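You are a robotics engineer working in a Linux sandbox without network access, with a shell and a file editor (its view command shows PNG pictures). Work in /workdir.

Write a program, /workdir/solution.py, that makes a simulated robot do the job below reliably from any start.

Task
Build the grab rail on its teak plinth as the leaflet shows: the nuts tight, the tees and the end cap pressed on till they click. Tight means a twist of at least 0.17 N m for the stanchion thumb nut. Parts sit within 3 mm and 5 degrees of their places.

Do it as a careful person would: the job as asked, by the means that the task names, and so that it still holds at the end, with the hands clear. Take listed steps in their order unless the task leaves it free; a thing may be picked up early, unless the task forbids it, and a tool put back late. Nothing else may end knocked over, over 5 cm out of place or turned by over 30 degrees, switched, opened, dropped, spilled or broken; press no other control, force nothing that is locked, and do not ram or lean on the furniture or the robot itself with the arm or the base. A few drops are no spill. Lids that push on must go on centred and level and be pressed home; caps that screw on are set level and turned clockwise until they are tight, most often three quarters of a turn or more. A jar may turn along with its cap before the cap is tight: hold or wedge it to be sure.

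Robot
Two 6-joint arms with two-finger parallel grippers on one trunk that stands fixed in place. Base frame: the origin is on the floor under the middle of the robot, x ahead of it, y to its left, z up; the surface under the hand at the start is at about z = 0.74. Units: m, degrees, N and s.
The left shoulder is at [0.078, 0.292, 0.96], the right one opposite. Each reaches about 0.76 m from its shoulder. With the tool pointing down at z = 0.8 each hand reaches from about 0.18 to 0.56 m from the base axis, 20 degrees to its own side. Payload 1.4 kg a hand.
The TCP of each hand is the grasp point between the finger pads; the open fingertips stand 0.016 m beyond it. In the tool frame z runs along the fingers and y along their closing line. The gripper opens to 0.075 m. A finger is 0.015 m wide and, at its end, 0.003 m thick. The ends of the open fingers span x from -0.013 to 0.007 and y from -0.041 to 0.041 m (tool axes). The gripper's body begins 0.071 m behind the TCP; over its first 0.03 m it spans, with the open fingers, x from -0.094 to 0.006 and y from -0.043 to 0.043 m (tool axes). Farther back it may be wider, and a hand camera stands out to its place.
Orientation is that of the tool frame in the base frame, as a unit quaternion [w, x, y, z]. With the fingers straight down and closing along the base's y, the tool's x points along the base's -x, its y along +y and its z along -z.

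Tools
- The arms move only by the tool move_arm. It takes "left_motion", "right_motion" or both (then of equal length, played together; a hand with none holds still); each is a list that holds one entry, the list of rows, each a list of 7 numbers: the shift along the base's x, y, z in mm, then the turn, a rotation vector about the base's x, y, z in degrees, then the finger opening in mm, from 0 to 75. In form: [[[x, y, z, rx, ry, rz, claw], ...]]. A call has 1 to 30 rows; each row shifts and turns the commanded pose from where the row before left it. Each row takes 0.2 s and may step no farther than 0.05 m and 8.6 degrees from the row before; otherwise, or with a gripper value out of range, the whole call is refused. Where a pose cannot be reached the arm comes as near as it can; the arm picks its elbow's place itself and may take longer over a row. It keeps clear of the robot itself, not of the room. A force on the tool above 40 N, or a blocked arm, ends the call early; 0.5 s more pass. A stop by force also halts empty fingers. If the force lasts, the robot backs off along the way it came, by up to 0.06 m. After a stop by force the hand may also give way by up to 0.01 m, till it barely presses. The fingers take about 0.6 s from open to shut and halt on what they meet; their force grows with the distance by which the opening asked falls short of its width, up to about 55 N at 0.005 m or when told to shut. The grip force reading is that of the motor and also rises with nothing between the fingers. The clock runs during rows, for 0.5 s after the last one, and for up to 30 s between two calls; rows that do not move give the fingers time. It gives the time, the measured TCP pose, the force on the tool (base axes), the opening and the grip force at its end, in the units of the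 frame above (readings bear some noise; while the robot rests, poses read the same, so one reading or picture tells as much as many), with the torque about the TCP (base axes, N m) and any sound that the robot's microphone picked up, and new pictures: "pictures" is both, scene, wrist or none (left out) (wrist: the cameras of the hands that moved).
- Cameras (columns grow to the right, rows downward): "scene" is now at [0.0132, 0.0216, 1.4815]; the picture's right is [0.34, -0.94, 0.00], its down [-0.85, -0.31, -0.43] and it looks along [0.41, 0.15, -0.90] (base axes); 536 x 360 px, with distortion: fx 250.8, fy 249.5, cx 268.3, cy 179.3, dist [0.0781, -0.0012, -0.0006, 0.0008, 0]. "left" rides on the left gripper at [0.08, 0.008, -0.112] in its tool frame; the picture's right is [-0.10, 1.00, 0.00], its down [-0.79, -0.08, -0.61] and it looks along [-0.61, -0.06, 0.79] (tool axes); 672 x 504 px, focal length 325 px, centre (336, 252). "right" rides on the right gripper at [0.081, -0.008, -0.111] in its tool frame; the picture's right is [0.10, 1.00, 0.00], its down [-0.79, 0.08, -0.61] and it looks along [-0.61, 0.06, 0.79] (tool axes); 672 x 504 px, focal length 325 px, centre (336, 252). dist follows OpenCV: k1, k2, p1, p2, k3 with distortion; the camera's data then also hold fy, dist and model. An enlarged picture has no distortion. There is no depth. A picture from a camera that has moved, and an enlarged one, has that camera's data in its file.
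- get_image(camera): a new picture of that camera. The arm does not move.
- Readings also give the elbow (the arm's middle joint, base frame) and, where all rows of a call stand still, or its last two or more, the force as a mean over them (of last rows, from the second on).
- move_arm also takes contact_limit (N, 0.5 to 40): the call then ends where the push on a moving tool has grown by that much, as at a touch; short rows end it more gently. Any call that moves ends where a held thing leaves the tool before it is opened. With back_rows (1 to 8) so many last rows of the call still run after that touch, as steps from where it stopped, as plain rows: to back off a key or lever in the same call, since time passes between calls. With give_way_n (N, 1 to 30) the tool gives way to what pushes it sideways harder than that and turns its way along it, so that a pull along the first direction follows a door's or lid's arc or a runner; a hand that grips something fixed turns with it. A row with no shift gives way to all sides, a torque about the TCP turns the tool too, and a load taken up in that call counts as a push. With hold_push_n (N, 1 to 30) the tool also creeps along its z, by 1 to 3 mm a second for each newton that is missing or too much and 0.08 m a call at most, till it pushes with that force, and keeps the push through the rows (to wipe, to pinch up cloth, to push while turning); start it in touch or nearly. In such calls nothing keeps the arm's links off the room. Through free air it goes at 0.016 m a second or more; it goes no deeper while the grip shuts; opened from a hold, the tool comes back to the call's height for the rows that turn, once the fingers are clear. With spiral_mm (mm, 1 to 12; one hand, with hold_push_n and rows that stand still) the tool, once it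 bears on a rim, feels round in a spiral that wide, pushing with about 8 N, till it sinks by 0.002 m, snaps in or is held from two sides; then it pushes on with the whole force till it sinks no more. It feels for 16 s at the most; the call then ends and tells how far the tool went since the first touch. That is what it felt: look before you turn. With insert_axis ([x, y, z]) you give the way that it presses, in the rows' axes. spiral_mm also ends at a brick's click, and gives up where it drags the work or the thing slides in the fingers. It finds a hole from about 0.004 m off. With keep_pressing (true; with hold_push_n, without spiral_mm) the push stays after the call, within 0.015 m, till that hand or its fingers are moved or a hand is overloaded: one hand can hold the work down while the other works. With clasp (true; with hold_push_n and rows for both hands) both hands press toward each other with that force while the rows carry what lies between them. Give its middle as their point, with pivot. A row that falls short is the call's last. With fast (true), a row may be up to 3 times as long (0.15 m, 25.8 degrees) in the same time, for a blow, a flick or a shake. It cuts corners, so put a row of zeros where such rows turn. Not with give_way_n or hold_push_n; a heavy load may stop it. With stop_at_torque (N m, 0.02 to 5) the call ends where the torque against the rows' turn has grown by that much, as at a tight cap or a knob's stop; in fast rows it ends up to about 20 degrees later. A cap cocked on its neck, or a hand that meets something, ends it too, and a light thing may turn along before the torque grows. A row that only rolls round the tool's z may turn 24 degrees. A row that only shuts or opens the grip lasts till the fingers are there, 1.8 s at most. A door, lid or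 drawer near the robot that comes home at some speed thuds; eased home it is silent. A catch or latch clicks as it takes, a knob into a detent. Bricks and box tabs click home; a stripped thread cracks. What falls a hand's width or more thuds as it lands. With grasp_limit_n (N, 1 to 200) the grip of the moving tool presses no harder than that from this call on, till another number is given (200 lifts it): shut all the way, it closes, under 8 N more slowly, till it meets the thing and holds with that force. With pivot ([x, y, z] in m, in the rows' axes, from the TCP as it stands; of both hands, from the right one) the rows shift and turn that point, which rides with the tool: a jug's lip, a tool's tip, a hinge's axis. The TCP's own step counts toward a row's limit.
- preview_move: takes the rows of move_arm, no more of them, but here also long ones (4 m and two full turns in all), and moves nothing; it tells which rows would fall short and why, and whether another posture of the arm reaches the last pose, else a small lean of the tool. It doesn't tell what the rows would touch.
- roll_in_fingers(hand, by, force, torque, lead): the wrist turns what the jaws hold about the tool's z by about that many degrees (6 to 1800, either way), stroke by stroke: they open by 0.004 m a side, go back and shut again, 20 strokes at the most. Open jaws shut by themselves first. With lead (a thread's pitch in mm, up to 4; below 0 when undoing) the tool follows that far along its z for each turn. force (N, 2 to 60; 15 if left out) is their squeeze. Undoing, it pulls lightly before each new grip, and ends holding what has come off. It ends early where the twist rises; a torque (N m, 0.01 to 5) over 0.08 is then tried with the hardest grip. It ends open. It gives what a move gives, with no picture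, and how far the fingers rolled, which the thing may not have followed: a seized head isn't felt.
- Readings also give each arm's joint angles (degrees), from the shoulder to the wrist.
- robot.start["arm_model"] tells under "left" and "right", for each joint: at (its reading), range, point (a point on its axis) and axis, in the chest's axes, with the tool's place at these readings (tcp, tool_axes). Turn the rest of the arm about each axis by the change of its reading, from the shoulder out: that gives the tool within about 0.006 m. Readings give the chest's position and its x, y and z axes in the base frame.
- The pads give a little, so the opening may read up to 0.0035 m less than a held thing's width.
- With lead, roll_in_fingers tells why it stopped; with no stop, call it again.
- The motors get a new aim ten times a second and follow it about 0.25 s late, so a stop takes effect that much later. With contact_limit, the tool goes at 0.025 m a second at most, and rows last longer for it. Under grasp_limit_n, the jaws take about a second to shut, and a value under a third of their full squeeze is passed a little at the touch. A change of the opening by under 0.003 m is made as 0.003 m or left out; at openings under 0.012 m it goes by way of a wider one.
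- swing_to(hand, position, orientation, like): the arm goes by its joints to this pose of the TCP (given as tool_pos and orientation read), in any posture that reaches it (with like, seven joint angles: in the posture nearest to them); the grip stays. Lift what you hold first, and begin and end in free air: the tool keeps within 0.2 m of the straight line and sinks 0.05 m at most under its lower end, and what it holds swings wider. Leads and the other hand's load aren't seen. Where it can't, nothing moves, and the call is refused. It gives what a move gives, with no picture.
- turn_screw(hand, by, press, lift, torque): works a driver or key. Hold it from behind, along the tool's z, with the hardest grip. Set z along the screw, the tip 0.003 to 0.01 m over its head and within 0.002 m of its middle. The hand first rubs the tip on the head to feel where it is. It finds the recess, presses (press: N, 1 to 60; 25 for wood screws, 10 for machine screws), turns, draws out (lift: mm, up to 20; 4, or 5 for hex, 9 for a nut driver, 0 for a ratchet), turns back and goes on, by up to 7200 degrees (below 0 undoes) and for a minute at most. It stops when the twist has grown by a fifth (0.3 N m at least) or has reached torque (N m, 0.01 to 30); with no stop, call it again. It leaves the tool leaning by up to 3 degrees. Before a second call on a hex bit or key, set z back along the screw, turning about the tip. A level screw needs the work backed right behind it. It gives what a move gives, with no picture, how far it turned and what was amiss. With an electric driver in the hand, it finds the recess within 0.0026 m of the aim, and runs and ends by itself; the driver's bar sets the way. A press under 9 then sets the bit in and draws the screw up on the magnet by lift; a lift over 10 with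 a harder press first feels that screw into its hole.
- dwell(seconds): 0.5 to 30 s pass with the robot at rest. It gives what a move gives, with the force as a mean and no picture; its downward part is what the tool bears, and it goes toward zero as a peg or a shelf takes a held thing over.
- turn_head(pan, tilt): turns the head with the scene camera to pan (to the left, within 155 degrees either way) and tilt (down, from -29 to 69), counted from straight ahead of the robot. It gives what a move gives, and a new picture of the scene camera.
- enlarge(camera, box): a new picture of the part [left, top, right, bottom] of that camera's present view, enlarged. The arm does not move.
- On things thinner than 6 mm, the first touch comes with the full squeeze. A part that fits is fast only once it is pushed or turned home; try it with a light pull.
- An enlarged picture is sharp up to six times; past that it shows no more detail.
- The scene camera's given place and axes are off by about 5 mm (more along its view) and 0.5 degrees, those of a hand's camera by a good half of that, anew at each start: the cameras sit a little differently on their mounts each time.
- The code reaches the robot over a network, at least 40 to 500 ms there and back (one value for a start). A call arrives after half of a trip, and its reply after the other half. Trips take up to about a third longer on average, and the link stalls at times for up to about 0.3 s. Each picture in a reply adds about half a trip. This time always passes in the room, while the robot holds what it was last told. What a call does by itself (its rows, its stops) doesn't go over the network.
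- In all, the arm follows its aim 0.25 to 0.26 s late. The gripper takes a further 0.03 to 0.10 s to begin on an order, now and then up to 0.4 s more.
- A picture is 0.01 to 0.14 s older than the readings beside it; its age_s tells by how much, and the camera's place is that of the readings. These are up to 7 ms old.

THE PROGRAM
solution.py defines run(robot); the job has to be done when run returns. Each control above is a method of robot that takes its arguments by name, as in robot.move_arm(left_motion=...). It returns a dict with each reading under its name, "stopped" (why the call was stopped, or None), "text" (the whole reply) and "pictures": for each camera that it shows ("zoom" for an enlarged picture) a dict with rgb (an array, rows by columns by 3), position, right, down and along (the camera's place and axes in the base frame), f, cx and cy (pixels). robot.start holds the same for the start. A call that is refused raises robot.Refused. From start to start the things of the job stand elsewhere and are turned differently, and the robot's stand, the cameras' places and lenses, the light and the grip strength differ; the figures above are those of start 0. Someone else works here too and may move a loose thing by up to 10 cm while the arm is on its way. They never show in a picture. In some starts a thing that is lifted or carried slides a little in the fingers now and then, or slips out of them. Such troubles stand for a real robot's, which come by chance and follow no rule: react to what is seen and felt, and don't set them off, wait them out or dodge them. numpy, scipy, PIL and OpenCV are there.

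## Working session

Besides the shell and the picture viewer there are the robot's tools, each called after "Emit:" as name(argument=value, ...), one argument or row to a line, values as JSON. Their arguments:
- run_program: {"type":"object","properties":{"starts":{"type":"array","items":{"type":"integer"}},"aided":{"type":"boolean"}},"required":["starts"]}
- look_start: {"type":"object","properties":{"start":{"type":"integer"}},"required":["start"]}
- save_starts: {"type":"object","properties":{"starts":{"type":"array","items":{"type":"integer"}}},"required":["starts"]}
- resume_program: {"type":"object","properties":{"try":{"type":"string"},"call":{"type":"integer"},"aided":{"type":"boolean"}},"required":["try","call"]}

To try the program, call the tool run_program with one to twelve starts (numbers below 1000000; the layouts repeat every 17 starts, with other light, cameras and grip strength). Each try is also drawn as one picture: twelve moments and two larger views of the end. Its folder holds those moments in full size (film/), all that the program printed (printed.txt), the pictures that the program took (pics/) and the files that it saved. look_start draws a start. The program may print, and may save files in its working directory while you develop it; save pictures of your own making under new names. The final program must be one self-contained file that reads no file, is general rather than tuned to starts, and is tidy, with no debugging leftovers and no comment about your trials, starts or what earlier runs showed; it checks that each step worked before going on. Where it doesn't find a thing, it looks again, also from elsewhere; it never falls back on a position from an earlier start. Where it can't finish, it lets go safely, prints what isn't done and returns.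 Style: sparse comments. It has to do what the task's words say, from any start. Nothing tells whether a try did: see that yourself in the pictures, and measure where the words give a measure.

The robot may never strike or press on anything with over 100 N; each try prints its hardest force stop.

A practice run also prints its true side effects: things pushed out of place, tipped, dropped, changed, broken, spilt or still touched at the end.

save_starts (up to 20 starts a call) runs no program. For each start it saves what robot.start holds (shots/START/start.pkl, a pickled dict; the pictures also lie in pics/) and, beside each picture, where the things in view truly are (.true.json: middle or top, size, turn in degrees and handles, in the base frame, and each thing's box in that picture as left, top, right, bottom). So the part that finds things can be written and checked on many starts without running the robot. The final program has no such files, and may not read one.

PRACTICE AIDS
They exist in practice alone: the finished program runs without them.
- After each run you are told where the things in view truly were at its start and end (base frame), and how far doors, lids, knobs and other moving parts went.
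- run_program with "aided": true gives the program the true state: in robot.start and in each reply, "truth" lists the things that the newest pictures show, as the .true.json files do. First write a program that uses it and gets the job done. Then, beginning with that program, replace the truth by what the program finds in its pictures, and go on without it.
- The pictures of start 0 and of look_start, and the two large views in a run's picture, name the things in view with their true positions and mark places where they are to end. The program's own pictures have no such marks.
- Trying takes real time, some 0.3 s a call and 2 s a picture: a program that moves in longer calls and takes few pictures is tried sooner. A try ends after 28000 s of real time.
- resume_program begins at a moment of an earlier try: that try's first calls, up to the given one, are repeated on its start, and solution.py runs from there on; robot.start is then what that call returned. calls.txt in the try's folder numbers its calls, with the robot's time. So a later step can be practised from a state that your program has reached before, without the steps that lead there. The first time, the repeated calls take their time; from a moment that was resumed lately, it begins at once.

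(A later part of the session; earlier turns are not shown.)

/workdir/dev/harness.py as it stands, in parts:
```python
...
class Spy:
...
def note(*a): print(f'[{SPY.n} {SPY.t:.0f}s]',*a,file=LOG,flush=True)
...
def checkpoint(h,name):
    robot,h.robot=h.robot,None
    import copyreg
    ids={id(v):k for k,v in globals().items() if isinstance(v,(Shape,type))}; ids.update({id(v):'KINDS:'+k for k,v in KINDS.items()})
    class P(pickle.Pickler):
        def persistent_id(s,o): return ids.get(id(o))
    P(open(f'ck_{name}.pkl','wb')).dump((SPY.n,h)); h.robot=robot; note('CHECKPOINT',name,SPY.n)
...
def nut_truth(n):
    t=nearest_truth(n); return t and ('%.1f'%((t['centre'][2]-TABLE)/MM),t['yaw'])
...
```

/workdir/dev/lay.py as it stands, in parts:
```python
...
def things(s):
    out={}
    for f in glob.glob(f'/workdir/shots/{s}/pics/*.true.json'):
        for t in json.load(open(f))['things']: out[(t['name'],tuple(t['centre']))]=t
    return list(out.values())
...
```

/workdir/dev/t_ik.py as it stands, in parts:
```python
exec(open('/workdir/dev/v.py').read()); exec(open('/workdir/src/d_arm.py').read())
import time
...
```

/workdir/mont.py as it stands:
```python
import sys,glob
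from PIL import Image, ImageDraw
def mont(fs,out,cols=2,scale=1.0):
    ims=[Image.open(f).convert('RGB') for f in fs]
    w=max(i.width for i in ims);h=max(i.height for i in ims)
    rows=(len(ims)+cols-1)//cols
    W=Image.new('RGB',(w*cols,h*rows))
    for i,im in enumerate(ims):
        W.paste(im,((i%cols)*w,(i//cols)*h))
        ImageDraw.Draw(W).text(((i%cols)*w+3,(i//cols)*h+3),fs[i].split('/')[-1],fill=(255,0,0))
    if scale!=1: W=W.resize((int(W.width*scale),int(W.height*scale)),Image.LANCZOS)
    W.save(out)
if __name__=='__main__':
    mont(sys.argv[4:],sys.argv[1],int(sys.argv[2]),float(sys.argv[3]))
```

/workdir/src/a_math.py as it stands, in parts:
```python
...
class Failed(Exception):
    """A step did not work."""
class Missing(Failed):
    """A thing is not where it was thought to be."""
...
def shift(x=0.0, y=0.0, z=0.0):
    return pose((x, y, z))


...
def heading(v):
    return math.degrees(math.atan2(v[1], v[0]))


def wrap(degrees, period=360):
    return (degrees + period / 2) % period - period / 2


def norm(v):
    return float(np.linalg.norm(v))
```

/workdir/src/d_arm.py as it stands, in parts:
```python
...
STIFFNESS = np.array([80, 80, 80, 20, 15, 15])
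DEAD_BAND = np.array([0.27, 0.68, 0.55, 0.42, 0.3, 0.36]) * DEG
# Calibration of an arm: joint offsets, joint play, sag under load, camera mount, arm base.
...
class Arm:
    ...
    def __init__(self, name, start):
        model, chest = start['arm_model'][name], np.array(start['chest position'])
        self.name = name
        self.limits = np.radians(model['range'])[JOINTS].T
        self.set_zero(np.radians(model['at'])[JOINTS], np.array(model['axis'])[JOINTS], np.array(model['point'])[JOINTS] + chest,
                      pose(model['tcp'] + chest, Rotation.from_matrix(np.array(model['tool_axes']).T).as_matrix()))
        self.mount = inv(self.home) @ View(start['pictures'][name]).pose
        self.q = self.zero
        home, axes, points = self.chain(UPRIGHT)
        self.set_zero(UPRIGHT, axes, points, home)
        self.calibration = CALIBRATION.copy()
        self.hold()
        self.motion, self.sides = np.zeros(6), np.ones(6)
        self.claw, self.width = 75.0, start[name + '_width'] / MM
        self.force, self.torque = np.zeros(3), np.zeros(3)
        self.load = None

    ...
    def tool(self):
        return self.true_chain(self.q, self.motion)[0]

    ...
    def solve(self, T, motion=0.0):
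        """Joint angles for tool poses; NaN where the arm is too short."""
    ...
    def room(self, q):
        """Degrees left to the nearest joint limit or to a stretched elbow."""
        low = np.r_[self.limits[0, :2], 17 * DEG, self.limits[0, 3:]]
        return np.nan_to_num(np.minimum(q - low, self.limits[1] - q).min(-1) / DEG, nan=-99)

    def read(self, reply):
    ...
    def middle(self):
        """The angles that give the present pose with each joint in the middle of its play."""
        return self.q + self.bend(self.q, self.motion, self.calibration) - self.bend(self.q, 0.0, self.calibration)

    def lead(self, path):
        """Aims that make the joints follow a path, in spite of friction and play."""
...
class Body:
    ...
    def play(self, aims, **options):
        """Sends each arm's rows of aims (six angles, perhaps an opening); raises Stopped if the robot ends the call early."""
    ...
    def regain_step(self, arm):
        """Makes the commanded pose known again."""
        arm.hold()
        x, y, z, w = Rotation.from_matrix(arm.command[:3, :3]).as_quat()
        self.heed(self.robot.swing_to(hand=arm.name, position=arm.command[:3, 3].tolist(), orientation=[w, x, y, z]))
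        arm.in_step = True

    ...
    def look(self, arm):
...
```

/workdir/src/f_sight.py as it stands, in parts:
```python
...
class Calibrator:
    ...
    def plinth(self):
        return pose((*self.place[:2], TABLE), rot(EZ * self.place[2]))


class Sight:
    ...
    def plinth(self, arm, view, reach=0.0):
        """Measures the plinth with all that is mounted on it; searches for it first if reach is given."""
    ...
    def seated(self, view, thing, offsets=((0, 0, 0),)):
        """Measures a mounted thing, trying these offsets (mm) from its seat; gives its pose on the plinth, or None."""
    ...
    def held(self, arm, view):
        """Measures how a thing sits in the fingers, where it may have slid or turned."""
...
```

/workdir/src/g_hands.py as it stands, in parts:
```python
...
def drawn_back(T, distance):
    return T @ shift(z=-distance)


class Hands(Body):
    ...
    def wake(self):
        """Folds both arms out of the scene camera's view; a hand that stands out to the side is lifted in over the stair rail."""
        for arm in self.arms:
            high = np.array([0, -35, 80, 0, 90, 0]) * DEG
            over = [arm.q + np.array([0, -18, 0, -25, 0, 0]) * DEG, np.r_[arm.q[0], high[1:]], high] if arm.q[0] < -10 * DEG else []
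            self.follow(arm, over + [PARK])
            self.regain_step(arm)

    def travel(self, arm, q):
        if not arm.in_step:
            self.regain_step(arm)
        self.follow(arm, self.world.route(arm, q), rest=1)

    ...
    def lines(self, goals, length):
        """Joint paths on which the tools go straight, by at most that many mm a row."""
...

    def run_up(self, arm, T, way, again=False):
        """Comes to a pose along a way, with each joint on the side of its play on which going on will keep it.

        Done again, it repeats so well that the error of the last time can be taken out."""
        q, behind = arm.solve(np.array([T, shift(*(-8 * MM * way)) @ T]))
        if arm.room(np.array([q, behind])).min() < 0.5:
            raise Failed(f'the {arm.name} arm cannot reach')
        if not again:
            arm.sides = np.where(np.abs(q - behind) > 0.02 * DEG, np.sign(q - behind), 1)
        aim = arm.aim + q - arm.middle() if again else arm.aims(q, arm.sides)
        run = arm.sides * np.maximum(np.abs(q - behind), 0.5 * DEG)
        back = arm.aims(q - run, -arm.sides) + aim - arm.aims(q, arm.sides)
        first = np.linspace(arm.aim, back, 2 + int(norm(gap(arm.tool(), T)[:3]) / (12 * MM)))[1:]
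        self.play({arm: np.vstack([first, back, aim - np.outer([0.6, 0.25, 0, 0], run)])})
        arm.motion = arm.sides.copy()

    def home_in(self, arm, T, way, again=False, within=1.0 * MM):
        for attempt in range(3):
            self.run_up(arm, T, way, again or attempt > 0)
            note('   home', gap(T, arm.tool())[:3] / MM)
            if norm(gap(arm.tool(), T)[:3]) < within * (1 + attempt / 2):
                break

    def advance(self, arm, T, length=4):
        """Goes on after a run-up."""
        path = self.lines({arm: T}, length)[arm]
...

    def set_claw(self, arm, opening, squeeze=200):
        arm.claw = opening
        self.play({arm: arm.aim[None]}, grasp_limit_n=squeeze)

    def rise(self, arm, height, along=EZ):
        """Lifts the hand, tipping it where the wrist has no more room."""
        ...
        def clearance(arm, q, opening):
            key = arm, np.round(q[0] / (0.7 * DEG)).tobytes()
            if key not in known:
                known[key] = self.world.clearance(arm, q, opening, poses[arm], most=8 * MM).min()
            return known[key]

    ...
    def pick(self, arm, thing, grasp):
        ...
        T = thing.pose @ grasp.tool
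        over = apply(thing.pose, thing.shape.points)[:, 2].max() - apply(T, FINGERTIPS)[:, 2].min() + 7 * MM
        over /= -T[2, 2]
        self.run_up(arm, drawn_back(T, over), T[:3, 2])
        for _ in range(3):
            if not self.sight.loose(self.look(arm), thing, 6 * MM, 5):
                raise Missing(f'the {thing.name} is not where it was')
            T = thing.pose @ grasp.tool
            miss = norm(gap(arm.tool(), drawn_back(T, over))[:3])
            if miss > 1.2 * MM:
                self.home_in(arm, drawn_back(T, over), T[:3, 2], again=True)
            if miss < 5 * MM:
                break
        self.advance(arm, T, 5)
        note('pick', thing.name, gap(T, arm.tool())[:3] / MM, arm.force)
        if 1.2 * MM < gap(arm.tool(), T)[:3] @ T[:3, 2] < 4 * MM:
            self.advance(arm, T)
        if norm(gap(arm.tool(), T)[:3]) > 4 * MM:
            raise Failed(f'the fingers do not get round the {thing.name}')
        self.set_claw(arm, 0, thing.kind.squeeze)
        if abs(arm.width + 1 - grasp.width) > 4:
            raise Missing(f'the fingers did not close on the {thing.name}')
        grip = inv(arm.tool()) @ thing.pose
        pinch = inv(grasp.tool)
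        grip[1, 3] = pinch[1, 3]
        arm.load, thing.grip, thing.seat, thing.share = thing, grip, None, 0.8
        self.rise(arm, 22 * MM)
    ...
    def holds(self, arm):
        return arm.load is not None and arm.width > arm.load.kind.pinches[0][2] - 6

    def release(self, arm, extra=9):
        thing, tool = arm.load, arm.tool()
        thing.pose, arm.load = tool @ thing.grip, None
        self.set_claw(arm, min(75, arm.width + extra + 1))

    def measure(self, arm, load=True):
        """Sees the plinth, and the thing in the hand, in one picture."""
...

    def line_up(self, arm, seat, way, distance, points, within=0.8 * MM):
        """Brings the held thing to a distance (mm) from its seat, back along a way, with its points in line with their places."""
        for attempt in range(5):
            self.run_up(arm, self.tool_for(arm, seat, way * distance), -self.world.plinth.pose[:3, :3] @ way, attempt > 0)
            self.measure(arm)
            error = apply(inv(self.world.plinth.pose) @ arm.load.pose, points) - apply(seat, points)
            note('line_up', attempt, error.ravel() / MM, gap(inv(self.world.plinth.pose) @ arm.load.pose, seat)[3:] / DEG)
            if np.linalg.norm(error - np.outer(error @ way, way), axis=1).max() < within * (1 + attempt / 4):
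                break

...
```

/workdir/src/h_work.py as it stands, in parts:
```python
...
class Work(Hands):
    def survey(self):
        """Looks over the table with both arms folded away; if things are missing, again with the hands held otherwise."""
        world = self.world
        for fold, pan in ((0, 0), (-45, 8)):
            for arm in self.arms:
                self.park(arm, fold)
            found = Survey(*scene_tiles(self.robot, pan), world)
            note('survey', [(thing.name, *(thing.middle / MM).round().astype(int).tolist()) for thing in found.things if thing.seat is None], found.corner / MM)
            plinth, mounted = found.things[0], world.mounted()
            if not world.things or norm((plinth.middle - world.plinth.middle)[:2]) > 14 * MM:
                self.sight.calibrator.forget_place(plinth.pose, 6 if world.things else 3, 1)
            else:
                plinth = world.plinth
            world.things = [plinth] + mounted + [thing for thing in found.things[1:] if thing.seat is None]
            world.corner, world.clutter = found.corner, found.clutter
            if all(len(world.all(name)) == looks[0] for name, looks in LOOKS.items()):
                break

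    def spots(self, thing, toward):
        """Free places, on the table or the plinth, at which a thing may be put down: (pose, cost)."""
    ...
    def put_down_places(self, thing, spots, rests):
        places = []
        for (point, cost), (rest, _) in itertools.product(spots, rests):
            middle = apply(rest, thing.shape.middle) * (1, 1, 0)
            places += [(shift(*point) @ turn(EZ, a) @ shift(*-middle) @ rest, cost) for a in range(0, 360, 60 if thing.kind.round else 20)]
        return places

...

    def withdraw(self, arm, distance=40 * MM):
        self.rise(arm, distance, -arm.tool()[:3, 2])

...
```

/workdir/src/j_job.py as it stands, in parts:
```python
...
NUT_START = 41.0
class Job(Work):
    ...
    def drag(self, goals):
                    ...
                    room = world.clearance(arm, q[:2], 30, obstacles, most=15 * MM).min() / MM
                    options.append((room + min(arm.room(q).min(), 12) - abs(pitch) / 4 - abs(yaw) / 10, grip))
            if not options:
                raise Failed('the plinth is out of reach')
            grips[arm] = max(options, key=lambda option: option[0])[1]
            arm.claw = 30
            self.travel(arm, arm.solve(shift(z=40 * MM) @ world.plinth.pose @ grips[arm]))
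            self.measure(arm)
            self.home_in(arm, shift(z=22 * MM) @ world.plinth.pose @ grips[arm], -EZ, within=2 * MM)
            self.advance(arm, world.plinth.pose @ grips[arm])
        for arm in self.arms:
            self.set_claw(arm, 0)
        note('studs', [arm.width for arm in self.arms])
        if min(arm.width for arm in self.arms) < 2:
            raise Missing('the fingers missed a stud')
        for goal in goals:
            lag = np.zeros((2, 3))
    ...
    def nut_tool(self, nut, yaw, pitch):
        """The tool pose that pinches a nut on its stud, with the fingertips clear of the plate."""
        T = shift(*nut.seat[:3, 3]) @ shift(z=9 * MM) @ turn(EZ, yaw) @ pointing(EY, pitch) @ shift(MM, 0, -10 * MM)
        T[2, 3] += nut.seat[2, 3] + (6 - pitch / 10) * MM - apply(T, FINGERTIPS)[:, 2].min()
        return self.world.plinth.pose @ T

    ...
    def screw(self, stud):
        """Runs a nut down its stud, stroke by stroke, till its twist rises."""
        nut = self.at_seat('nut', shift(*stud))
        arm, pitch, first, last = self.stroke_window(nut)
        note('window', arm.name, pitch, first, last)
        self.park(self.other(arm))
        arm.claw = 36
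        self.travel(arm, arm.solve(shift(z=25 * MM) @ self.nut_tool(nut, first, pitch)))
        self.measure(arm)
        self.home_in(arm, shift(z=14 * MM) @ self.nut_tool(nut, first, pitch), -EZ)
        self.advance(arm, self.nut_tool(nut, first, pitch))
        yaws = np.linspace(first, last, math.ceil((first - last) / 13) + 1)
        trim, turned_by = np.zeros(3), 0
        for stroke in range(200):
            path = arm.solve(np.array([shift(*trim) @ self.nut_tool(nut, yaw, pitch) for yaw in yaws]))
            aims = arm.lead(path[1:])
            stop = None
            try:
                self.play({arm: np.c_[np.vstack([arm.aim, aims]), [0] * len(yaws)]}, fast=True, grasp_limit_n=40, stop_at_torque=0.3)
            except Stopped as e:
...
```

View /workdir/pics/m.png

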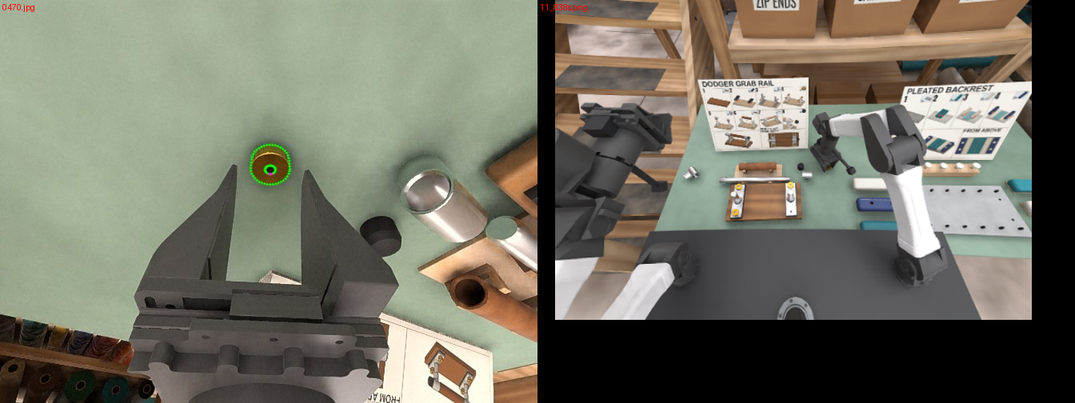

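```bash
cd /workdir && python3 - <<'EOF'
p='src/g_hands.py'; s=open(p).read()
a=s.index('    def run_up('); b=s.index('    def set_claw(')
s=s[:a]+'''    def run_up(self, arm, T, way, again=False):
        """Comes to a pose along a way, with each joint on the side of its play on which going on will keep it.

        Done again, it makes up for the lag that the joints have shown so far."""
        q, behind = arm.solve(np.array([T, shift(*(-8 * MM * way)) @ T]))
        if arm.room(np.array([q, behind])).min() < 0.5:
            raise Failed(f'the {arm.name} arm cannot reach')
        if not again:
            arm.sides, arm.lag, arm.run_ups = np.where(np.abs(q - behind) > 0.02 * DEG, np.sign(q - behind), 1), np.zeros(6), 0
        run = arm.sides * np.maximum(np.abs(q - behind), 0.6 * DEG)
        aim, back = arm.aims(q, arm.sides) + arm.lag, arm.aims(q - run, -arm.sides) + arm.lag
        first = np.linspace(arm.aim, back, 2 + int(norm(gap(arm.tool(), T)[:3]) / (12 * MM)))[1:]
        self.play({arm: np.vstack([first, back, aim - np.outer([0.9, 0.65, 0.4, 0.2, 0.07, 0], run)])})
        arm.motion, arm.run_ups = arm.sides.copy(), arm.run_ups + 1
        arm.lag = arm.lag + (q - arm.middle()) / (arm.run_ups + 0.4)
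        note('   run', arm.run_ups, gap(T, arm.tool())[:3] / MM, np.round((q - arm.middle()) * arm.sides / DEG * 100))

    def advance(self, arm, T, length=4):
        """Goes on after a run-up."""
        path, start = self.lines({arm: T}, length)[arm], arm.middle()
        path = np.vstack([path[:-1], (np.vstack([start, path])[-2] + 2 * path[-1]) / 3, path[-1]])
        aims = arm.aims(path, np.sign(path[-1] - start)) + arm.lag
        self.play({arm: np.where(np.abs(path[-1] - start) > 0.3 * DEG, aims, arm.aim + path - start)})

'''+s[b:]
s=s.replace('''            miss = norm(gap(arm.tool(), drawn_back(T, over))[:3])
            if miss > 1.2 * MM:
                self.home_in(arm, drawn_back(T, over), T[:3, 2], again=True)
            if miss < 5 * MM:
                break
        self.advance(arm, T, 5)
        note('pick', thing.name, gap(T, arm.tool())[:3] / MM, arm.force)
        if 1.2 * MM < gap(arm.tool(), T)[:3] @ T[:3, 2] < 4 * MM:
            self.advance(arm, T)
        if norm''','''            miss = norm(gap(arm.tool(), drawn_back(T, over))[:3])
            if miss > 2 * MM:
                self.run_up(arm, drawn_back(T, over), T[:3, 2], again=True)
            if miss < 5 * MM:
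                break
        self.advance(arm, T, 5)
        note('pick', thing.name, gap(T, arm.tool())[:3] / MM, arm.force, arm.q / DEG)
        if norm(gap(arm.tool(), T)[:3]) > 2.5 * MM:
            self.run_up(arm, T, T[:3, 2], again=True)
            note('pick again', gap(T, arm.tool())[:3] / MM, arm.force)
        if norm''')
s=s.replace("within=0.8 * MM):","within=1.0 * MM):").replace("for attempt in range(5):\n            self.run_up(arm, self.tool_for","for attempt in range(4):\n            self.run_up(arm, self.tool_for")
s=s.replace("within * (1 + attempt / 4)","within * (1 + attempt / 3)")
open(p,'w').write(s)
p='src/j_job.py'; s=open(p).read()
s=s.replace("self.home_in(arm, shift(z=22 * MM) @ world.plinth.pose @ grips[arm], -EZ, within=2 * MM)","self.run_up(arm, shift(z=22 * MM) @ world.plinth.pose @ grips[arm], -EZ)")
s=s.replace("self.home_in(arm, shift(z=14 * MM)","self.run_up(arm, shift(z=14 * MM)")
open(p,'w').write(s)
p='src/d_arm.py'; s=open(p).read()
s=s.replace("[0.27, 0.68, 0.55, 0.42, 0.3, 0.36]","[0.24, 0.6, 0.42, 0.37, 0.44, 0.34]")
s=s.replace("self.motion, self.sides = np.zeros(6), np.ones(6)","self.motion, self.sides, self.lag, self.run_ups = np.zeros(6), np.ones(6), np.zeros(6), 0")
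open(p,'w').write(s)
EOF
grep -n "home_in" src/*.py; cat runs/030_start11/calls.txt | sed -n 180,225p | tr '\n' ';'
```

```text
180 271.7 s move_arm;181 271.9 s get_image;182 273.9 s move_arm;183 275.8 s move_arm;184 277.4 s move_arm;185 281.0 s move_arm;186 284.1 s move_arm;187 287.5 s move_arm;188 290.8 s move_arm;189 294.1 s move_arm;190 297.3 s move_arm;191 301.0 s move_arm;192 304.2 s move_arm;193 307.7 s move_arm;194 311.0 s move_arm;195 314.2 s move_arm;196 317.7 s move_arm;197 317.9 s get_image;198 321.3 s move_arm;199 324.6 s move_arm;200 328.0 s move_arm;201 331.1 s move_arm;202 334.6 s move_arm;203 338.0 s move_arm;204 341.3 s move_arm;205 344.6 s move_arm;206 348.0 s move_arm;207 351.4 s move_arm;208 354.9 s move_arm;209 358.1 s move_arm;210 358.3 s get_image;211 361.9 s move_arm;212 365.4 s move_arm;213 368.7 s move_arm;214 372.0 s move_arm;215 375.4 s move_arm;216 378.7 s move_arm;217 382.3 s move_arm;218 383.4 s move_arm;219 384.2 s swing_to;220 387.1 s move_arm;221 388.0 s swing_to;222 389.4 s move_arm;223 389.6 s get_image;224 392.6 s move_arm;225 392.7 s get_image;
```

```bash
cd /workdir && python3 - <<'EOF'
p='src/j_job.py'; s=open(p).read()
a=s.index("        yaws = np.linspace(first, last, math.ceil((first - last) / 13) + 1)")
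s=s[:a]+'''        trim, stops, turned_by = np.zeros(3), 0, (NUT_START - nut.seat[2, 3] / MM) * 360
        for stroke in itertools.count():
            yaws = np.linspace(first, last, math.ceil((first - last) / (13 if turned_by < 1900 else 7)) + 1)
            path = arm.solve(np.array([shift(*trim) @ self.nut_tool(nut, yaw, pitch) for yaw in yaws]))
            try:
                self.play({arm: np.c_[np.vstack([arm.aim, arm.lead(path[1:])]), [0] * len(yaws)]}, fast=True,
                          grasp_limit_n=40 if turned_by < 2700 else 200, stop_at_torque=0.3)
                stops = 0
            except Stopped as stop:
                if 'torque' not in str(stop):
                    raise
                stops += 1
            if abs(arm.width - 24) > 4:
                raise Missing('the fingers did not close on the nut')
            yaw = heading((inv(self.world.plinth.pose) @ arm.tool())[:3, 1]) - 90
            turned_by += wrap(first - yaw - 90) + 90
            nut.seat = shift(*stud[:2], max(PLATE_TOP, NUT_START - turned_by / 360) * MM)
            note('stroke', stroke, '%.0f' % turned_by, 'tq %.2f' % arm.torque[2], 'w %.1f' % arm.width, stops, nut_truth(nut))
            if stops:
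                self.set_claw(arm, 32)
                self.regain_step(arm)
                path = np.vstack([path[yaws > first - wrap(first - yaw - 90) - 91], arm.middle()])
            if stops >= (1 if turned_by > 1700 else 3) or turned_by > 3600:
                break
            self.play({arm: np.c_[np.vstack([arm.aim, arm.lead(path[-2::-1])]), [32] * len(path)]}, fast=True)
            trim += 0.4 * gap(arm.tool(), self.nut_tool(nut, first, pitch))[:3]
            if stroke % 6 == 5:
                self.measure(arm)
        self.set_claw(arm, 36)
        self.withdraw(arm)
        T = self.sight.seated(self.measure(arm), nut, [(0, 0, z) for z in (0, 3, 6)])
        note('nut seat', T is not None and T[:3, 3] / MM)
        if not stops or T is None or T[2, 3] > (PLATE_TOP + 3.5) * MM:
            nut.seat = shift(*stud[:2], NUT_START * MM)
            raise Failed('a nut is not tight')

    def attempt(self, step, *what):
        """Does a step; after trouble, frees the hands, looks round and does it anew."""
        for tries in range(5, -1, -1):
            try:
                return step(*what)
            except (Failed, self.robot.Refused) as trouble:
                note('TROUBLE', step.__name__, trouble)
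                if not tries:
                    raise
            self.recover()

    def recover(self):
        for arm in self.arms:
            if not arm.in_step:
                self.regain_step(arm)
            if not self.holds(arm):
                arm.load = None
                self.set_claw(arm, min(75, max(arm.claw, arm.width + 10)))
            if arm.tool()[2, 3] < TABLE + 0.17:
                self.rise(arm, 35 * MM, EZ if arm.load else -arm.tool()[:3, 2])
        self.survey()
        for arm in self.arms:
            if arm.load:
                self.put_away(arm)
'''
open(p,'w').write(s)
p='src/h_work.py'; s=open(p).read()
s=s.replace('''            world.things = [plinth] + mounted + [thing for thing in found.things[1:] if thing.seat is None]
''','''            world.things = ([plinth] + mounted + [arm.load for arm in self.arms if arm.load]
                            + [thing for thing in found.things[1:] if thing.seat is None])
''')
s=s.replace('''    def withdraw(self''','''    def put_away(self, arm):
        """Lays down what a hand holds, in whatever way it may sit in the fingers."""
        thing = arm.load
        self.sight.held(arm, self.look(arm))
        obstacles = self.world.obstacles(arm)
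        places = self.put_down_places(thing, self.spots(thing, thing.middle), thing.kind.rests)
        tools = np.array([T @ inv(thing.grip) for T, _ in places])
        q = arm.solve(np.stack([shift(z=4 * MM) @ tools, shift(z=25 * MM) @ tools], 1))
        for k in np.argsort([cost for _, cost in places] + 6 * tools[:, 2, 2] + 20 / np.maximum(arm.room(q).min(-1), 1)):
            if arm.room(q[k]).min() > 3 and self.world.clearance(arm, q[k], arm.width + 10, obstacles).min() > 2 * MM:
                self.travel(arm, q[k, 1])
                try:
                    self.play({arm: arm.lead(self.lines({arm: shift(z=-6 * MM) @ tools[k]}, 3)[arm])}, contact_limit=6)
                except Stopped:
                    pass
                self.release(arm)
                self.regain_step(arm)
                self.withdraw(arm)
                return self.survey()
        raise Failed(f'no place to lay the {thing.name} down')

    def withdraw(self''')
open(p,'w').write(s)
EOF
cat > dev/p6.py <<'EOF'
import glob,traceback
for _f in sorted(glob.glob('/workdir/src/*.py'))+['/workdir/dev/harness.py']: exec(compile(open(_f).read(),_f,'exec'))
def run(robot):
    global SPY
    SPY=robot=Spy(robot); h=Job(robot)
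    h.wake(); h.survey()
    for a in h.arms: h.attempt(h.calibrate,a)
    checkpoint(h,'cal')
    h.attempt(h.make_room); checkpoint(h,'room')
    for name in('pad','stanchion'):
        for side in SIDES: h.attempt(h.lay,name,side)
    checkpoint(h,'st')
    for k,stud in enumerate(box((50,-50),(100,-100),(0,))[[0,2,1,3]]):
        h.attempt(h.set_nut,stud); h.attempt(h.screw,stud)
    checkpoint(h,'nuts')
EOF
cp dev/p6.py solution.py; cp -r src bak/src_2
```

```text
(no output)
```

Emit:
run_program(
  starts=[11,1],
  aided=true,
)

```text
start 11: the program ran to its end; ended at 1112 s after 614 calls; force stops 0; side effects: none; picture: runs/035_start11/film.png
truly, at the start (base frame, m): teak plinth middle [0.217, 0.118, 0.763], turned -87.0 degrees; stanchion pad middle [0.224, 0.321, 0.744], turned -95.0 degrees; rail stanchion middle [0.231, 0.411, 0.773], turned -93.0 degrees; stanchion pad middle [0.208, -0.088, 0.744], turned -91.0 degrees; rail stanchion middle [0.225, -0.175, 0.773], turned 71.0 degrees; leather grip middle [0.416, 0.163, 0.769], turned -172.0 degrees; grab rail tube middle [0.358, 0.163, 0.764], turned -172.0 degrees; tee fitting middle [0.41, 0.43, 0.755], turned 44.0 degrees; tee fitting middle [0.392, -0.048, 0.765], turned -93.0 degrees; stanchion thumb nut middle [0.482, 0.41, 0.747], turned -22.0 degrees; stanchion thumb nut middle [0.442, 0.314, 0.747], turned 79.0 degrees; stanchion thumb nut middle [0.443, -0.139, 0.747], turned -167.0 degrees; stanchion thumb nut middle [0.334, -0.142, 0.747], turned -82.0 degrees; rail end cap middle [0.447, -0.025, 0.753], turned 141.0 degrees; tube rest middle [0.388, 0.159, 0.755], turned -82.0 degrees; blue vinyl bolster middle [0.275, -0.318, 0.759], turned 0.0 degrees
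truly, at the end (base frame, m): teak plinth middle [0.29, 0.118, 0.763], turned -88.0 degrees; stanchion pad middle [0.288, 0.217, 0.767], turned -88.0 degrees; rail stanchion middle [0.287, 0.217, 0.804], turned -89.0 degrees; stanchion pad middle [0.294, 0.017, 0.767], turned -88.0 degrees; rail stanchion middle [0.293, 0.018, 0.804], turned 92.0 degrees; leather grip middle [0.438, 0.157, 0.769], turned -179.0 degrees; grab rail tube middle [0.379, 0.164, 0.764], turned -179.0 degrees; tee fitting middle [0.41, 0.43, 0.755], turned 44.0 degrees; tee fitting middle [0.392, -0.048, 0.765], turned -93.0 degrees; stanchion thumb nut middle [0.337, 0.219, 0.782], turned -71.0 degrees; stanchion thumb nut middle [0.237, 0.216, 0.782], turned -12.0 degrees; stanchion thumb nut middle [0.243, 0.016, 0.782], turned -136.0 degrees; stanchion thumb nut middle [0.343, 0.019, 0.782], turned -66.0 degrees; rail end cap middle [0.447, -0.025, 0.753], turned 141.0 degrees; tube rest middle [0.409, 0.156, 0.755], turned -89.0 degrees; blue vinyl bolster middle [0.275, -0.318, 0.759], turned 0.0 degrees

start 1: the program ran to its end; ended at 1102 s after 488 calls; force stops 0; side effects: none; picture: runs/035_start1/film.png
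truly, at the start (base frame, m): teak plinth middle [0.355, 0.025, 0.763], turned -90.0 degrees; stanchion pad middle [0.345, 0.222, 0.744], turned -91.0 degrees; rail stanchion middle [0.341, 0.292, 0.773], turned -84.0 degrees; stanchion pad middle [0.324, -0.204, 0.744], turned -103.0 degrees; rail stanchion middle [0.338, -0.282, 0.773], turned -93.0 degrees; leather grip middle [0.532, 0.015, 0.769], turned 176.0 degrees; grab rail tube middle [0.475, 0.027, 0.764], turned 176.0 degrees; tee fitting middle [0.57, 0.338, 0.755], turned 41.0 degrees; tee fitting middle [0.445, -0.162, 0.755], turned -105.0 degrees; stanchion thumb nut middle [0.445, 0.344, 0.747], turned -58.0 degrees; stanchion thumb nut middle [0.653, 0.214, 0.747], turned -174.0 degrees; stanchion thumb nut middle [0.565, -0.311, 0.747], turned 158.0 degrees; stanchion thumb nut middle [0.548, -0.124, 0.747], turned -65.0 degrees; rail end cap middle [0.442, -0.264, 0.753], turned 65.0 degrees; tube rest middle [0.504, 0.017, 0.755], turned -94.0 degrees; teal vinyl pleat middle [0.29, -0.418, 0.756], turned 0.0 degrees
truly, at the end (base frame, m): teak plinth middle [0.355, 0.025, 0.763], turned -90.0 degrees; stanchion pad middle [0.354, -0.074, 0.767], turned -90.0 degrees; rail stanchion middle [0.354, -0.074, 0.804], turned -90.0 degrees; leather grip middle [0.532, 0.015, 0.769], turned 176.0 degrees; grab rail tube middle [0.475, 0.027, 0.764], turned 176.0 degrees; tee fitting middle [0.57, 0.338, 0.755], turned 41.0 degrees; tee fitting middle [0.445, -0.162, 0.755], turned -105.0 degrees; stanchion thumb nut middle [0.405, -0.075, 0.782], turned -137.0 degrees; stanchion thumb nut middle [0.305, -0.075, 0.782], turned -77.0 degrees; rail end cap middle [0.442, -0.264, 0.753], turned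 65.0 degrees; tube rest middle [0.504, 0.017, 0.755], turned -94.0 degrees; teal vinyl pleat middle [0.29, -0.418, 0.756], turned 0.0 degrees; blue vinyl bolster middle [0.375, -0.418, 0.759], turned 0.0 degrees; grab rail leaflet middle [0.693, -0.063, 0.873], turned -90.0 degrees; white vinyl pleat middle [0.46, -0.418, 0.756], turned 0.0 degrees
```

```bash
cd /workdir; for s in 11 1; do echo == $s; grep -v "   " runs/035_start$s/notes.txt | grep -vE "stroke|survey|REPLY" | cut -c1-95 | sed 's/\] *\[[^]]*\]$/]/' ; done | paste -sd'|' | sed 's/  */ /g' | fold -w 4000
```

```text
== 11|[28 51s] CHECKPOINT cal 28|[38 72s] studs [5.3, 5.3]|[60 103s] CHECKPOINT room 60|[73 129s] line_up 0 [ 0.6 -0.9 24.9 0.6 -0.3 25.5]|[75 133s] line_up 1 [ 0.6 0.6 26.9 0.6 0.4 26.6]|[77 135s] ENTRY pad 23 15.0 [0.8 0.7 0.5]|[86 148s] pick pad [ 0.5 -0.4 0.7] [ 0.3 -0.4 1.5]|[93 156s] line_up 0 [-0.1 3.1 24.8 -0.1 3. 24.7]|[95 159s] line_up 1 [ 1.9 -1.2 27.9 1.9 -1.1 28.5]|[97 162s] line_up 2 [-0.2 -0.3 25.5 -0.2 -0.2 25. ]|[99 164s] ENTRY pad 23 14.4 [ 0.9 -0.5 2. ]|[103 168s] LEFT pad [-0.1 0.1 0.7 -0.1 0.2 0.1]|[116 189s] line_up 0 [-1.2 -0.2 15.2 -1.2 0.2 14.6]|[118 191s] line_up 1 [-0.5 -0.2 18.5 -0.5 -0.3 18.3]|[120 194s] ENTRY stanchion 15 4.9 [-0.3 0.7 -0.1]|[124 198s] LEFT stanchion [-0.2 -0.1 -0.2 -0.2 0.1 -0.5]|[130 212s] pick stanchion [-1.2 -0.7 0.1] [ 0.5 -0.3 1.7] [ 40.8 12.9 139.5 27.8 88.8 -16.|[137 221s] line_up 0 [-1.2 -1.5 16.1 -1.2 -1.4 15.9]|[139 223s] line_up 1 [-0.3 1.3 17.8 -0.3 0.7 17.4]|[141 226s] line_up 2 [-0.5 0.6 16.3 -0.5 1.2 16. ]|[143 228s] ENTRY stanchion 15 3.8 [ 2.7 3.8 -2. ]|[147 232s] CHECKPOINT st 147|[161 256s] line_up 0 [-1.8 0.4 9. ]|[163 259s] line_up 1 [-0.6 1.3 10.1]|[165 262s] line_up 2 [ 0.4 -0.3 9. ]|[167 264s] ENTRY nut 5.0 -1.9 [ 0.6 -0.7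 3.6]|[170 267s] window left 0 54 -84|[212 389s] nut seat [ 50.3 100.4 33.5]|[217 397s] pick nut [-0.3 -1.1 1.2] [-0.5 0.3 1.7]|[226 410s] line_up 1 [-0.4 0.6 8.7]|[228 412s] ENTRY nut 5.0 -1.2 [0.6 0.7 3. ]|[231 415s] LEFT nut [ 0.2 0.2 -0.9 -0.2 0.1 0. ]|[231 415s] window left 0 -72 -108|[373 653s] nut seat [-50.1 100.1 34.4]|[388 678s] line_up 0 [-0.8 1.6 6.8]|[390 680s] line_up 1 [-1.1 -0.4 5.3]|[392 682s] ENTRY nut 5.0 1.5 [2.6 1.7 2.4]|[395 685s] LEFT nut [-0.1 -0. -0.5 0.1 -0. -0. ]|[395 685s] window left 0 30 -108|[438 814s] nut seat [ 49.9 -99.8 34. ]|[448 835s] pick again [ 0. -0.5 -1.4]|[455 844s] line_up 0 [0.6 1.4 6.3]|[459 849s] line_up 2 [0.1 1.3 9. ]|[461 851s] ENTRY nut 5.0 6.8 [1.9 2.9 8.6]|[463 858s] WIGGLE 6.5 [-2.9 -3.1 6.9]|[467 862s] line_up 0 [0.5 0.5 6.4]|[469 864s] ENTRY nut 5.0 6.5 [2.7 2.6 8.6]|[471 871s] WIGGLE 6.4 [-3. -3.4 8.3]|[475 875s] line_up 0 [1.7 0.6 6.4]|[477 878s] line_up 1 [-1.1 -0.1 6.2]|[479 880s] ENTRY nut 5.0 1.4 [1.2 0.1 6.7]|[482 883s] LEFT nut [-0.3 -0.3 0.3 -0.2 0.1 0. ]|[482 883s] window left 0 -72 -111|[614 1111s] nut seat [-50.4 -99.6 34. ]|[614 1111s] CHECKPOINT nuts 614|== 1|[32 64s] CHECKPOINT cal 32|[32 64s] CHECKPOINT room 32|[40 81s] pick pad [ 0.3 -0.1 0.7] [-0.4 -0.1 2.4]|[47 90s] line_up 0 [-1.7 0.4 26.7 -1.7 0.4 26.2]|[49 93s] line_up 1 [ 0.2 0.4 26.9 0.2 0.7 26.7]|[51 96s] ENTRY pad 23 13.0 [-1.9 1.6 1.8]|[55 102s] LEFT pad [-0.3 -0. -0.5 0. -0. -0.1]|[63 119s] pick pad [0.3 0.3 0.8] [0.5 0.2 1.4]|[70 128s] line_up 0 [-0.4 -1.5 25.4 -0.4 -2.1 25.4]|[74 134s] ENTRY pad 23 14.9 [ 0.2 -0.1 0.7]|[78 140s] LEFT pad [ 0.2 0.1 -0.8 0.1 -0.2 0.1]|[93 167s] line_up 0 [-1.6 1.4 15.6 -1.6 1.2 15.7]|[95 170s] line_up 1 [-0.7 1. 16.1 -0.7 1.1 16.3]|[97 172s] ENTRY stanchion 15 5.1 [-0.1 -0.6 0.4]|[101 178s] LEFT stanchion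 [-0.2 -0.1 0.4 -0.2 0.1 -0.3]|[109 196s] pick stanchion [-0.1 1.1 -0.1] [-0.1 -0.4 2.4] [ 4.9 23.5 123.3 31.2 86.9 -16.|[116 205s] line_up 0 [-0.3 -3.9 15.7 -0.1 2. 15.2]|[118 208s] line_up 1 [-0.1 0. 16.8 -0.1 0.3 16.9]|[120 211s] ENTRY stanchion 15 14.6 [ 1.9 -0.3 5. ]|[122 218s] WIGGLE 2.3 [-6.8 -5.1 -1.2]|[126 223s] LEFT stanchion [-0.1 -0.1 0.6 0.1 -0.1 0. ]|[126 223s] CHECKPOINT st 126|[135 242s] pick nut [-0.9 -0.9 0.5] [0.1 0.5 1.8]|[142 251s] line_up 0 [-2.2 0.9 9. ]|[146 257s] ENTRY nut 5.0 -0.8 [ 1.5 -0.2 3.9]|[149 260s] window left 0 42 -96|[191 393s] nut seat [ 50.5 100.4 33.3]|[206 424s] line_up 0 [-3.4 1.5 7.7]|[208 427s] line_up 1 [-0.8 0.8 7.5]|[210 430s] ENTRY nut 5.0 3.9 [-2.2 2.6 13.2]|[212 437s] WIGGLE -1.2 [-3.1 3.2 3. ]|[215 441s] LEFT nut [0.2 0.8 0.1 0.2 0.2 0. ]|[215 441s] window left 0 -72 -156|[279 606s] nut seat [-49.8 100.8 35.3]|[283 620s] TROUBLE set_nut the nut is not where it was|[302 653s] pick nut [ 1.4 -0.8 4.2] [0.3 0.4 1.5]|[303 656s
] pick again [ 1.4 -0.3 3.1]|[306 659s] TROUBLE set_nut no clear way for the right arm|[347 730s] ENTRY nut 5.0 0.4 [-0.4 0.6 3.9]|[350 733s] LEFT nut [-0. -0.9 0.7 0.1 0. -0. ]|[350 733s] window right 0 102 -36|[367 787s] TROUBLE screw the plinth is not where it was|[378 798s] window right 0 99 -39|[423 930s] line_up 0 [-1. -0.7 7. ]|[427 936s] line_up 2 [ 0.8 0.4 10. ]|[429 939s] ENTRY nut 5.0 -0.7 [ 0.1 -0.5 4.2]|[432 943s] LEFT nut [ 0.2 -0.1 -0.4 -0.2 0. -0. ]|[432 943s] window left 0 -72 -174|[488 1102s] nut seat [-49.6 -99.8 35.8]|[488 1102s] CHECKPOINT nuts 488
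```

```bash
cd /workdir && awk -F'[][ ]' '$2>=283 && $2<=347' runs/035_start1/notes.txt | grep -v "part\|fit.*share 0.[0-9][0-9] n.*xx" | grep -v " fit \(nut\|tee\|cap\|tube\|grip\|rest\|leaflet\|pad\|stanchion\)" | grep -vE "^\[(29[0-9]|31[0-9]|32[0-9]) .*fit" | cut -c1-330 | head -70
```

```text
[283 620s]    fit share 0.40 n 26 [ 0.6 -0.5  0.2] [-0. -0. -0.]
[283 620s] TROUBLE set_nut the nut is not where it was
[294 630s] survey [('plinth', 357, 31, 766), ('leaflet', 699, -59, 873), ('tube', 478, 31, 763), ('grip', 535, 20, 769), ('rest', 509, 21, 756), ('nut', 567, -306, 747), ('nut', 551, -119, 747), ('tee', 574, 347, 755), ('tee', 447, -158, 755), ('cap', 443, -259, 753)] [220.6 407.4]
[299 648s]    run 1 [-0.1 -1.3 -2.7] [-26. -64.  62.  25.  30.   7.]
[300 648s]    fit share 0.53 n 40 [ 0.1 -0.1  0.2] [-0.  0.  0.]
[301 652s]    run 2 [-0.9 -0.5 -4.1] [-14. -68.  37.  11.  24.  -6.]
[302 653s] pick nut [ 1.4 -0.8  4.2] [0.3 0.4 1.5] [-4.8 71.3 41.8 60.9 89.6 34.3]
[303 656s]    run 3 [ 1.4 -0.3  3.1] [  1.   0.  73.  48.  -7. -21.]
[303 656s] pick again [ 1.4 -0.3  3.1] [ 5.6 -0.1  1. ]
[306 659s] TROUBLE set_nut no clear way for the right arm
[316 672s] survey [('plinth', 357, 31, 766), ('leaflet', 699, -59, 873), ('tube', 478, 31, 763), ('grip', 535, 20, 769), ('rest', 509, 21, 756), ('nut', 551, -119, 747), ('tee', 447, -158, 755), ('tee', 574, 347, 755), ('cap', 443, -259, 753)] [220.6 407.4]
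[319 687s] REPLY move_arm stopped in row 10 (right hand): the force on the tool changed by as much as was asked; the commanded pose now lies on the row's line, as far along as the tool got
[330 696s]    fit plinth share 0.74 n 488 [-0.8 -0.6  0. ] [ 0.  -0.  -0.1]
[330 696s]    fit plinth share 0.74 n 487 [ 0.2 -0.6  0. ] [ 0.  -0.   1.9]
[330 696s]    fit plinth share 0.74 n 487 [0.2 0.4 0. ] [ 0.  -0.  -2.1]
[330 696s]    fit share 0.69 n 36 [ 1.5 -0.2  0. ] [ 0.  -0.   0.1]
[330 696s]    fit share 0.75 n 38 [0.7 0.4 0. ] [-0.  -0.  -0.1]
[330 696s] survey [('plinth', 357, 31, 766), ('leaflet', 699, -58, 872), ('tube', 478, 31, 763), ('grip', 535, 20, 769), ('rest', 509, 21, 756), ('nut', 353, -228, 747), ('nut', 551, -119, 747), ('tee', 447, -158, 755), ('tee', 574, 347, 755), ('cap', 443, -259, 753)] [220.6 407.4]
[332 708s]    fit share 0.70 n 47 [0.5 1.1 0.6] [ 0. -0. -0.]
[334 710s]    fit share 0.73 n 48 [-0.2 -0.5  0.3] [-0.  0.  0.]
[335 713s]    run 1 [-1.7 -0.3 -1.2] [  4. -23.  -7.  11.  16.  25.]
[336 713s]    fit share 0.78 n 59 [-0.1  0.3  1.2] [ 0.  0. -0.]
[337 717s]    run 2 [0.1 0.2 0.8] [-15.  36. -28. -26. -27. -20.]
[338 718s] pick nut [1.  0.8 0.7] [0.4 0.5 1.1] [ 12.1  27.8 124.6  20.3  87.    1.2]
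[343 724s]    fit plinth share 0.67 n 408 [-0.7 -1.  -0.9] [-0.1 -0.4 -0.2]
[343 724s]    TRUTH right nut rel [ 0.  -0.4 -1.5] plinth [-7.2  1.4  1.8] yaw 31
[344 727s]    run 1 [-0.   0.1  0.5] [  0.   2.   8.  12.  -3. -17.]
[345 727s]    fit plinth share 0.69 n 399 [-0.2 -0.1 -1. ] [ 0.  -0.3 -0.2]
[345 727s]    TRUTH right nut rel [ 0.1 -0.7 -1.9] plinth [-7.3  1.7  1.7] yaw 30
[345 727s] line_up 0 [ 0.5 -0.   9.5] [0.2 0.1 0.1]
[347 730s]    fit plinth share 0.70 n 399 [ 0.2  0.1 -1.1] [ 0.1 -0.2 -0.1]
[347 730s]    TRUTH right nut rel [ 0.6 -0.8 -2.1] plinth [-7.3  1.7  1.6] yaw 30
[347 730s] ENTRY nut 5.0 0.4 [-0.4  0.6  3.9]
```

```bash
cd /workdir && ls runs/035_start1/fits | tr '\n' ' ' | cut -c1-1500; python3 mont.py pics/m.png 3 0.6 runs/035_start1/fits/{0283,0300,0306,0367}.jpg runs/035_start11/fits/{0459,0461}.jpg
```

```text
0011.jpg 0013.jpg 0015.jpg 0017.jpg 0019.jpg 0021.jpg 0024.jpg 0026.jpg 0028.jpg 0030.jpg 0032.jpg 0035.jpg 0037.jpg 0039.jpg 0043.jpg 0045.jpg 0047.jpg 0049.jpg 0051.jpg 0055.jpg 0058.jpg 0060.jpg 0062.jpg 0066.jpg 0068.jpg 0070.jpg 0072.jpg 0074.jpg 0078.jpg 0081.jpg 0083.jpg 0085.jpg 0089.jpg 0091.jpg 0093.jpg 0095.jpg 0097.jpg 0101.jpg 0104.jpg 0106.jpg 0108.jpg 0112.jpg 0114.jpg 0116.jpg 0118.jpg 0120.jpg 0122.jpg 0126.jpg 0129.jpg 0131.jpg 0133.jpg 0138.jpg 0140.jpg 0142.jpg 0144.jpg 0146.jpg 0149.jpg 0151.jpg 0166.jpg 0179.jpg 0191.jpg 0193.jpg 0195.jpg 0197.jpg 0202.jpg 0204.jpg 0206.jpg 0208.jpg 0210.jpg 0212.jpg 0215.jpg 0217.jpg 0232.jpg 0245.jpg 0258.jpg 0271.jpg 0279.jpg 0283.jpg 0294.jpg 0296.jpg 0298.jpg 0300.jpg 0306.jpg 0316.jpg 0317.jpg 0330.jpg 0332.jpg 0334.jpg 0336.jpg 0341.jpg 0343.jpg 0345.jpg 0347.jpg 0350.jpg 0352.jpg 0367.jpg 0378.jpg 0380.jpg 0395.jpg 0407.jpg 0409.jpg 0411.jpg 0413.jpg 0419.jpg 0421.jpg 0423.jpg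 0425.jpg 0427.jpg 0429.jpg 0432.jpg 0435.jpg 0450.jpg 0463.jpg 0476.jpg 0488.jpg 
```

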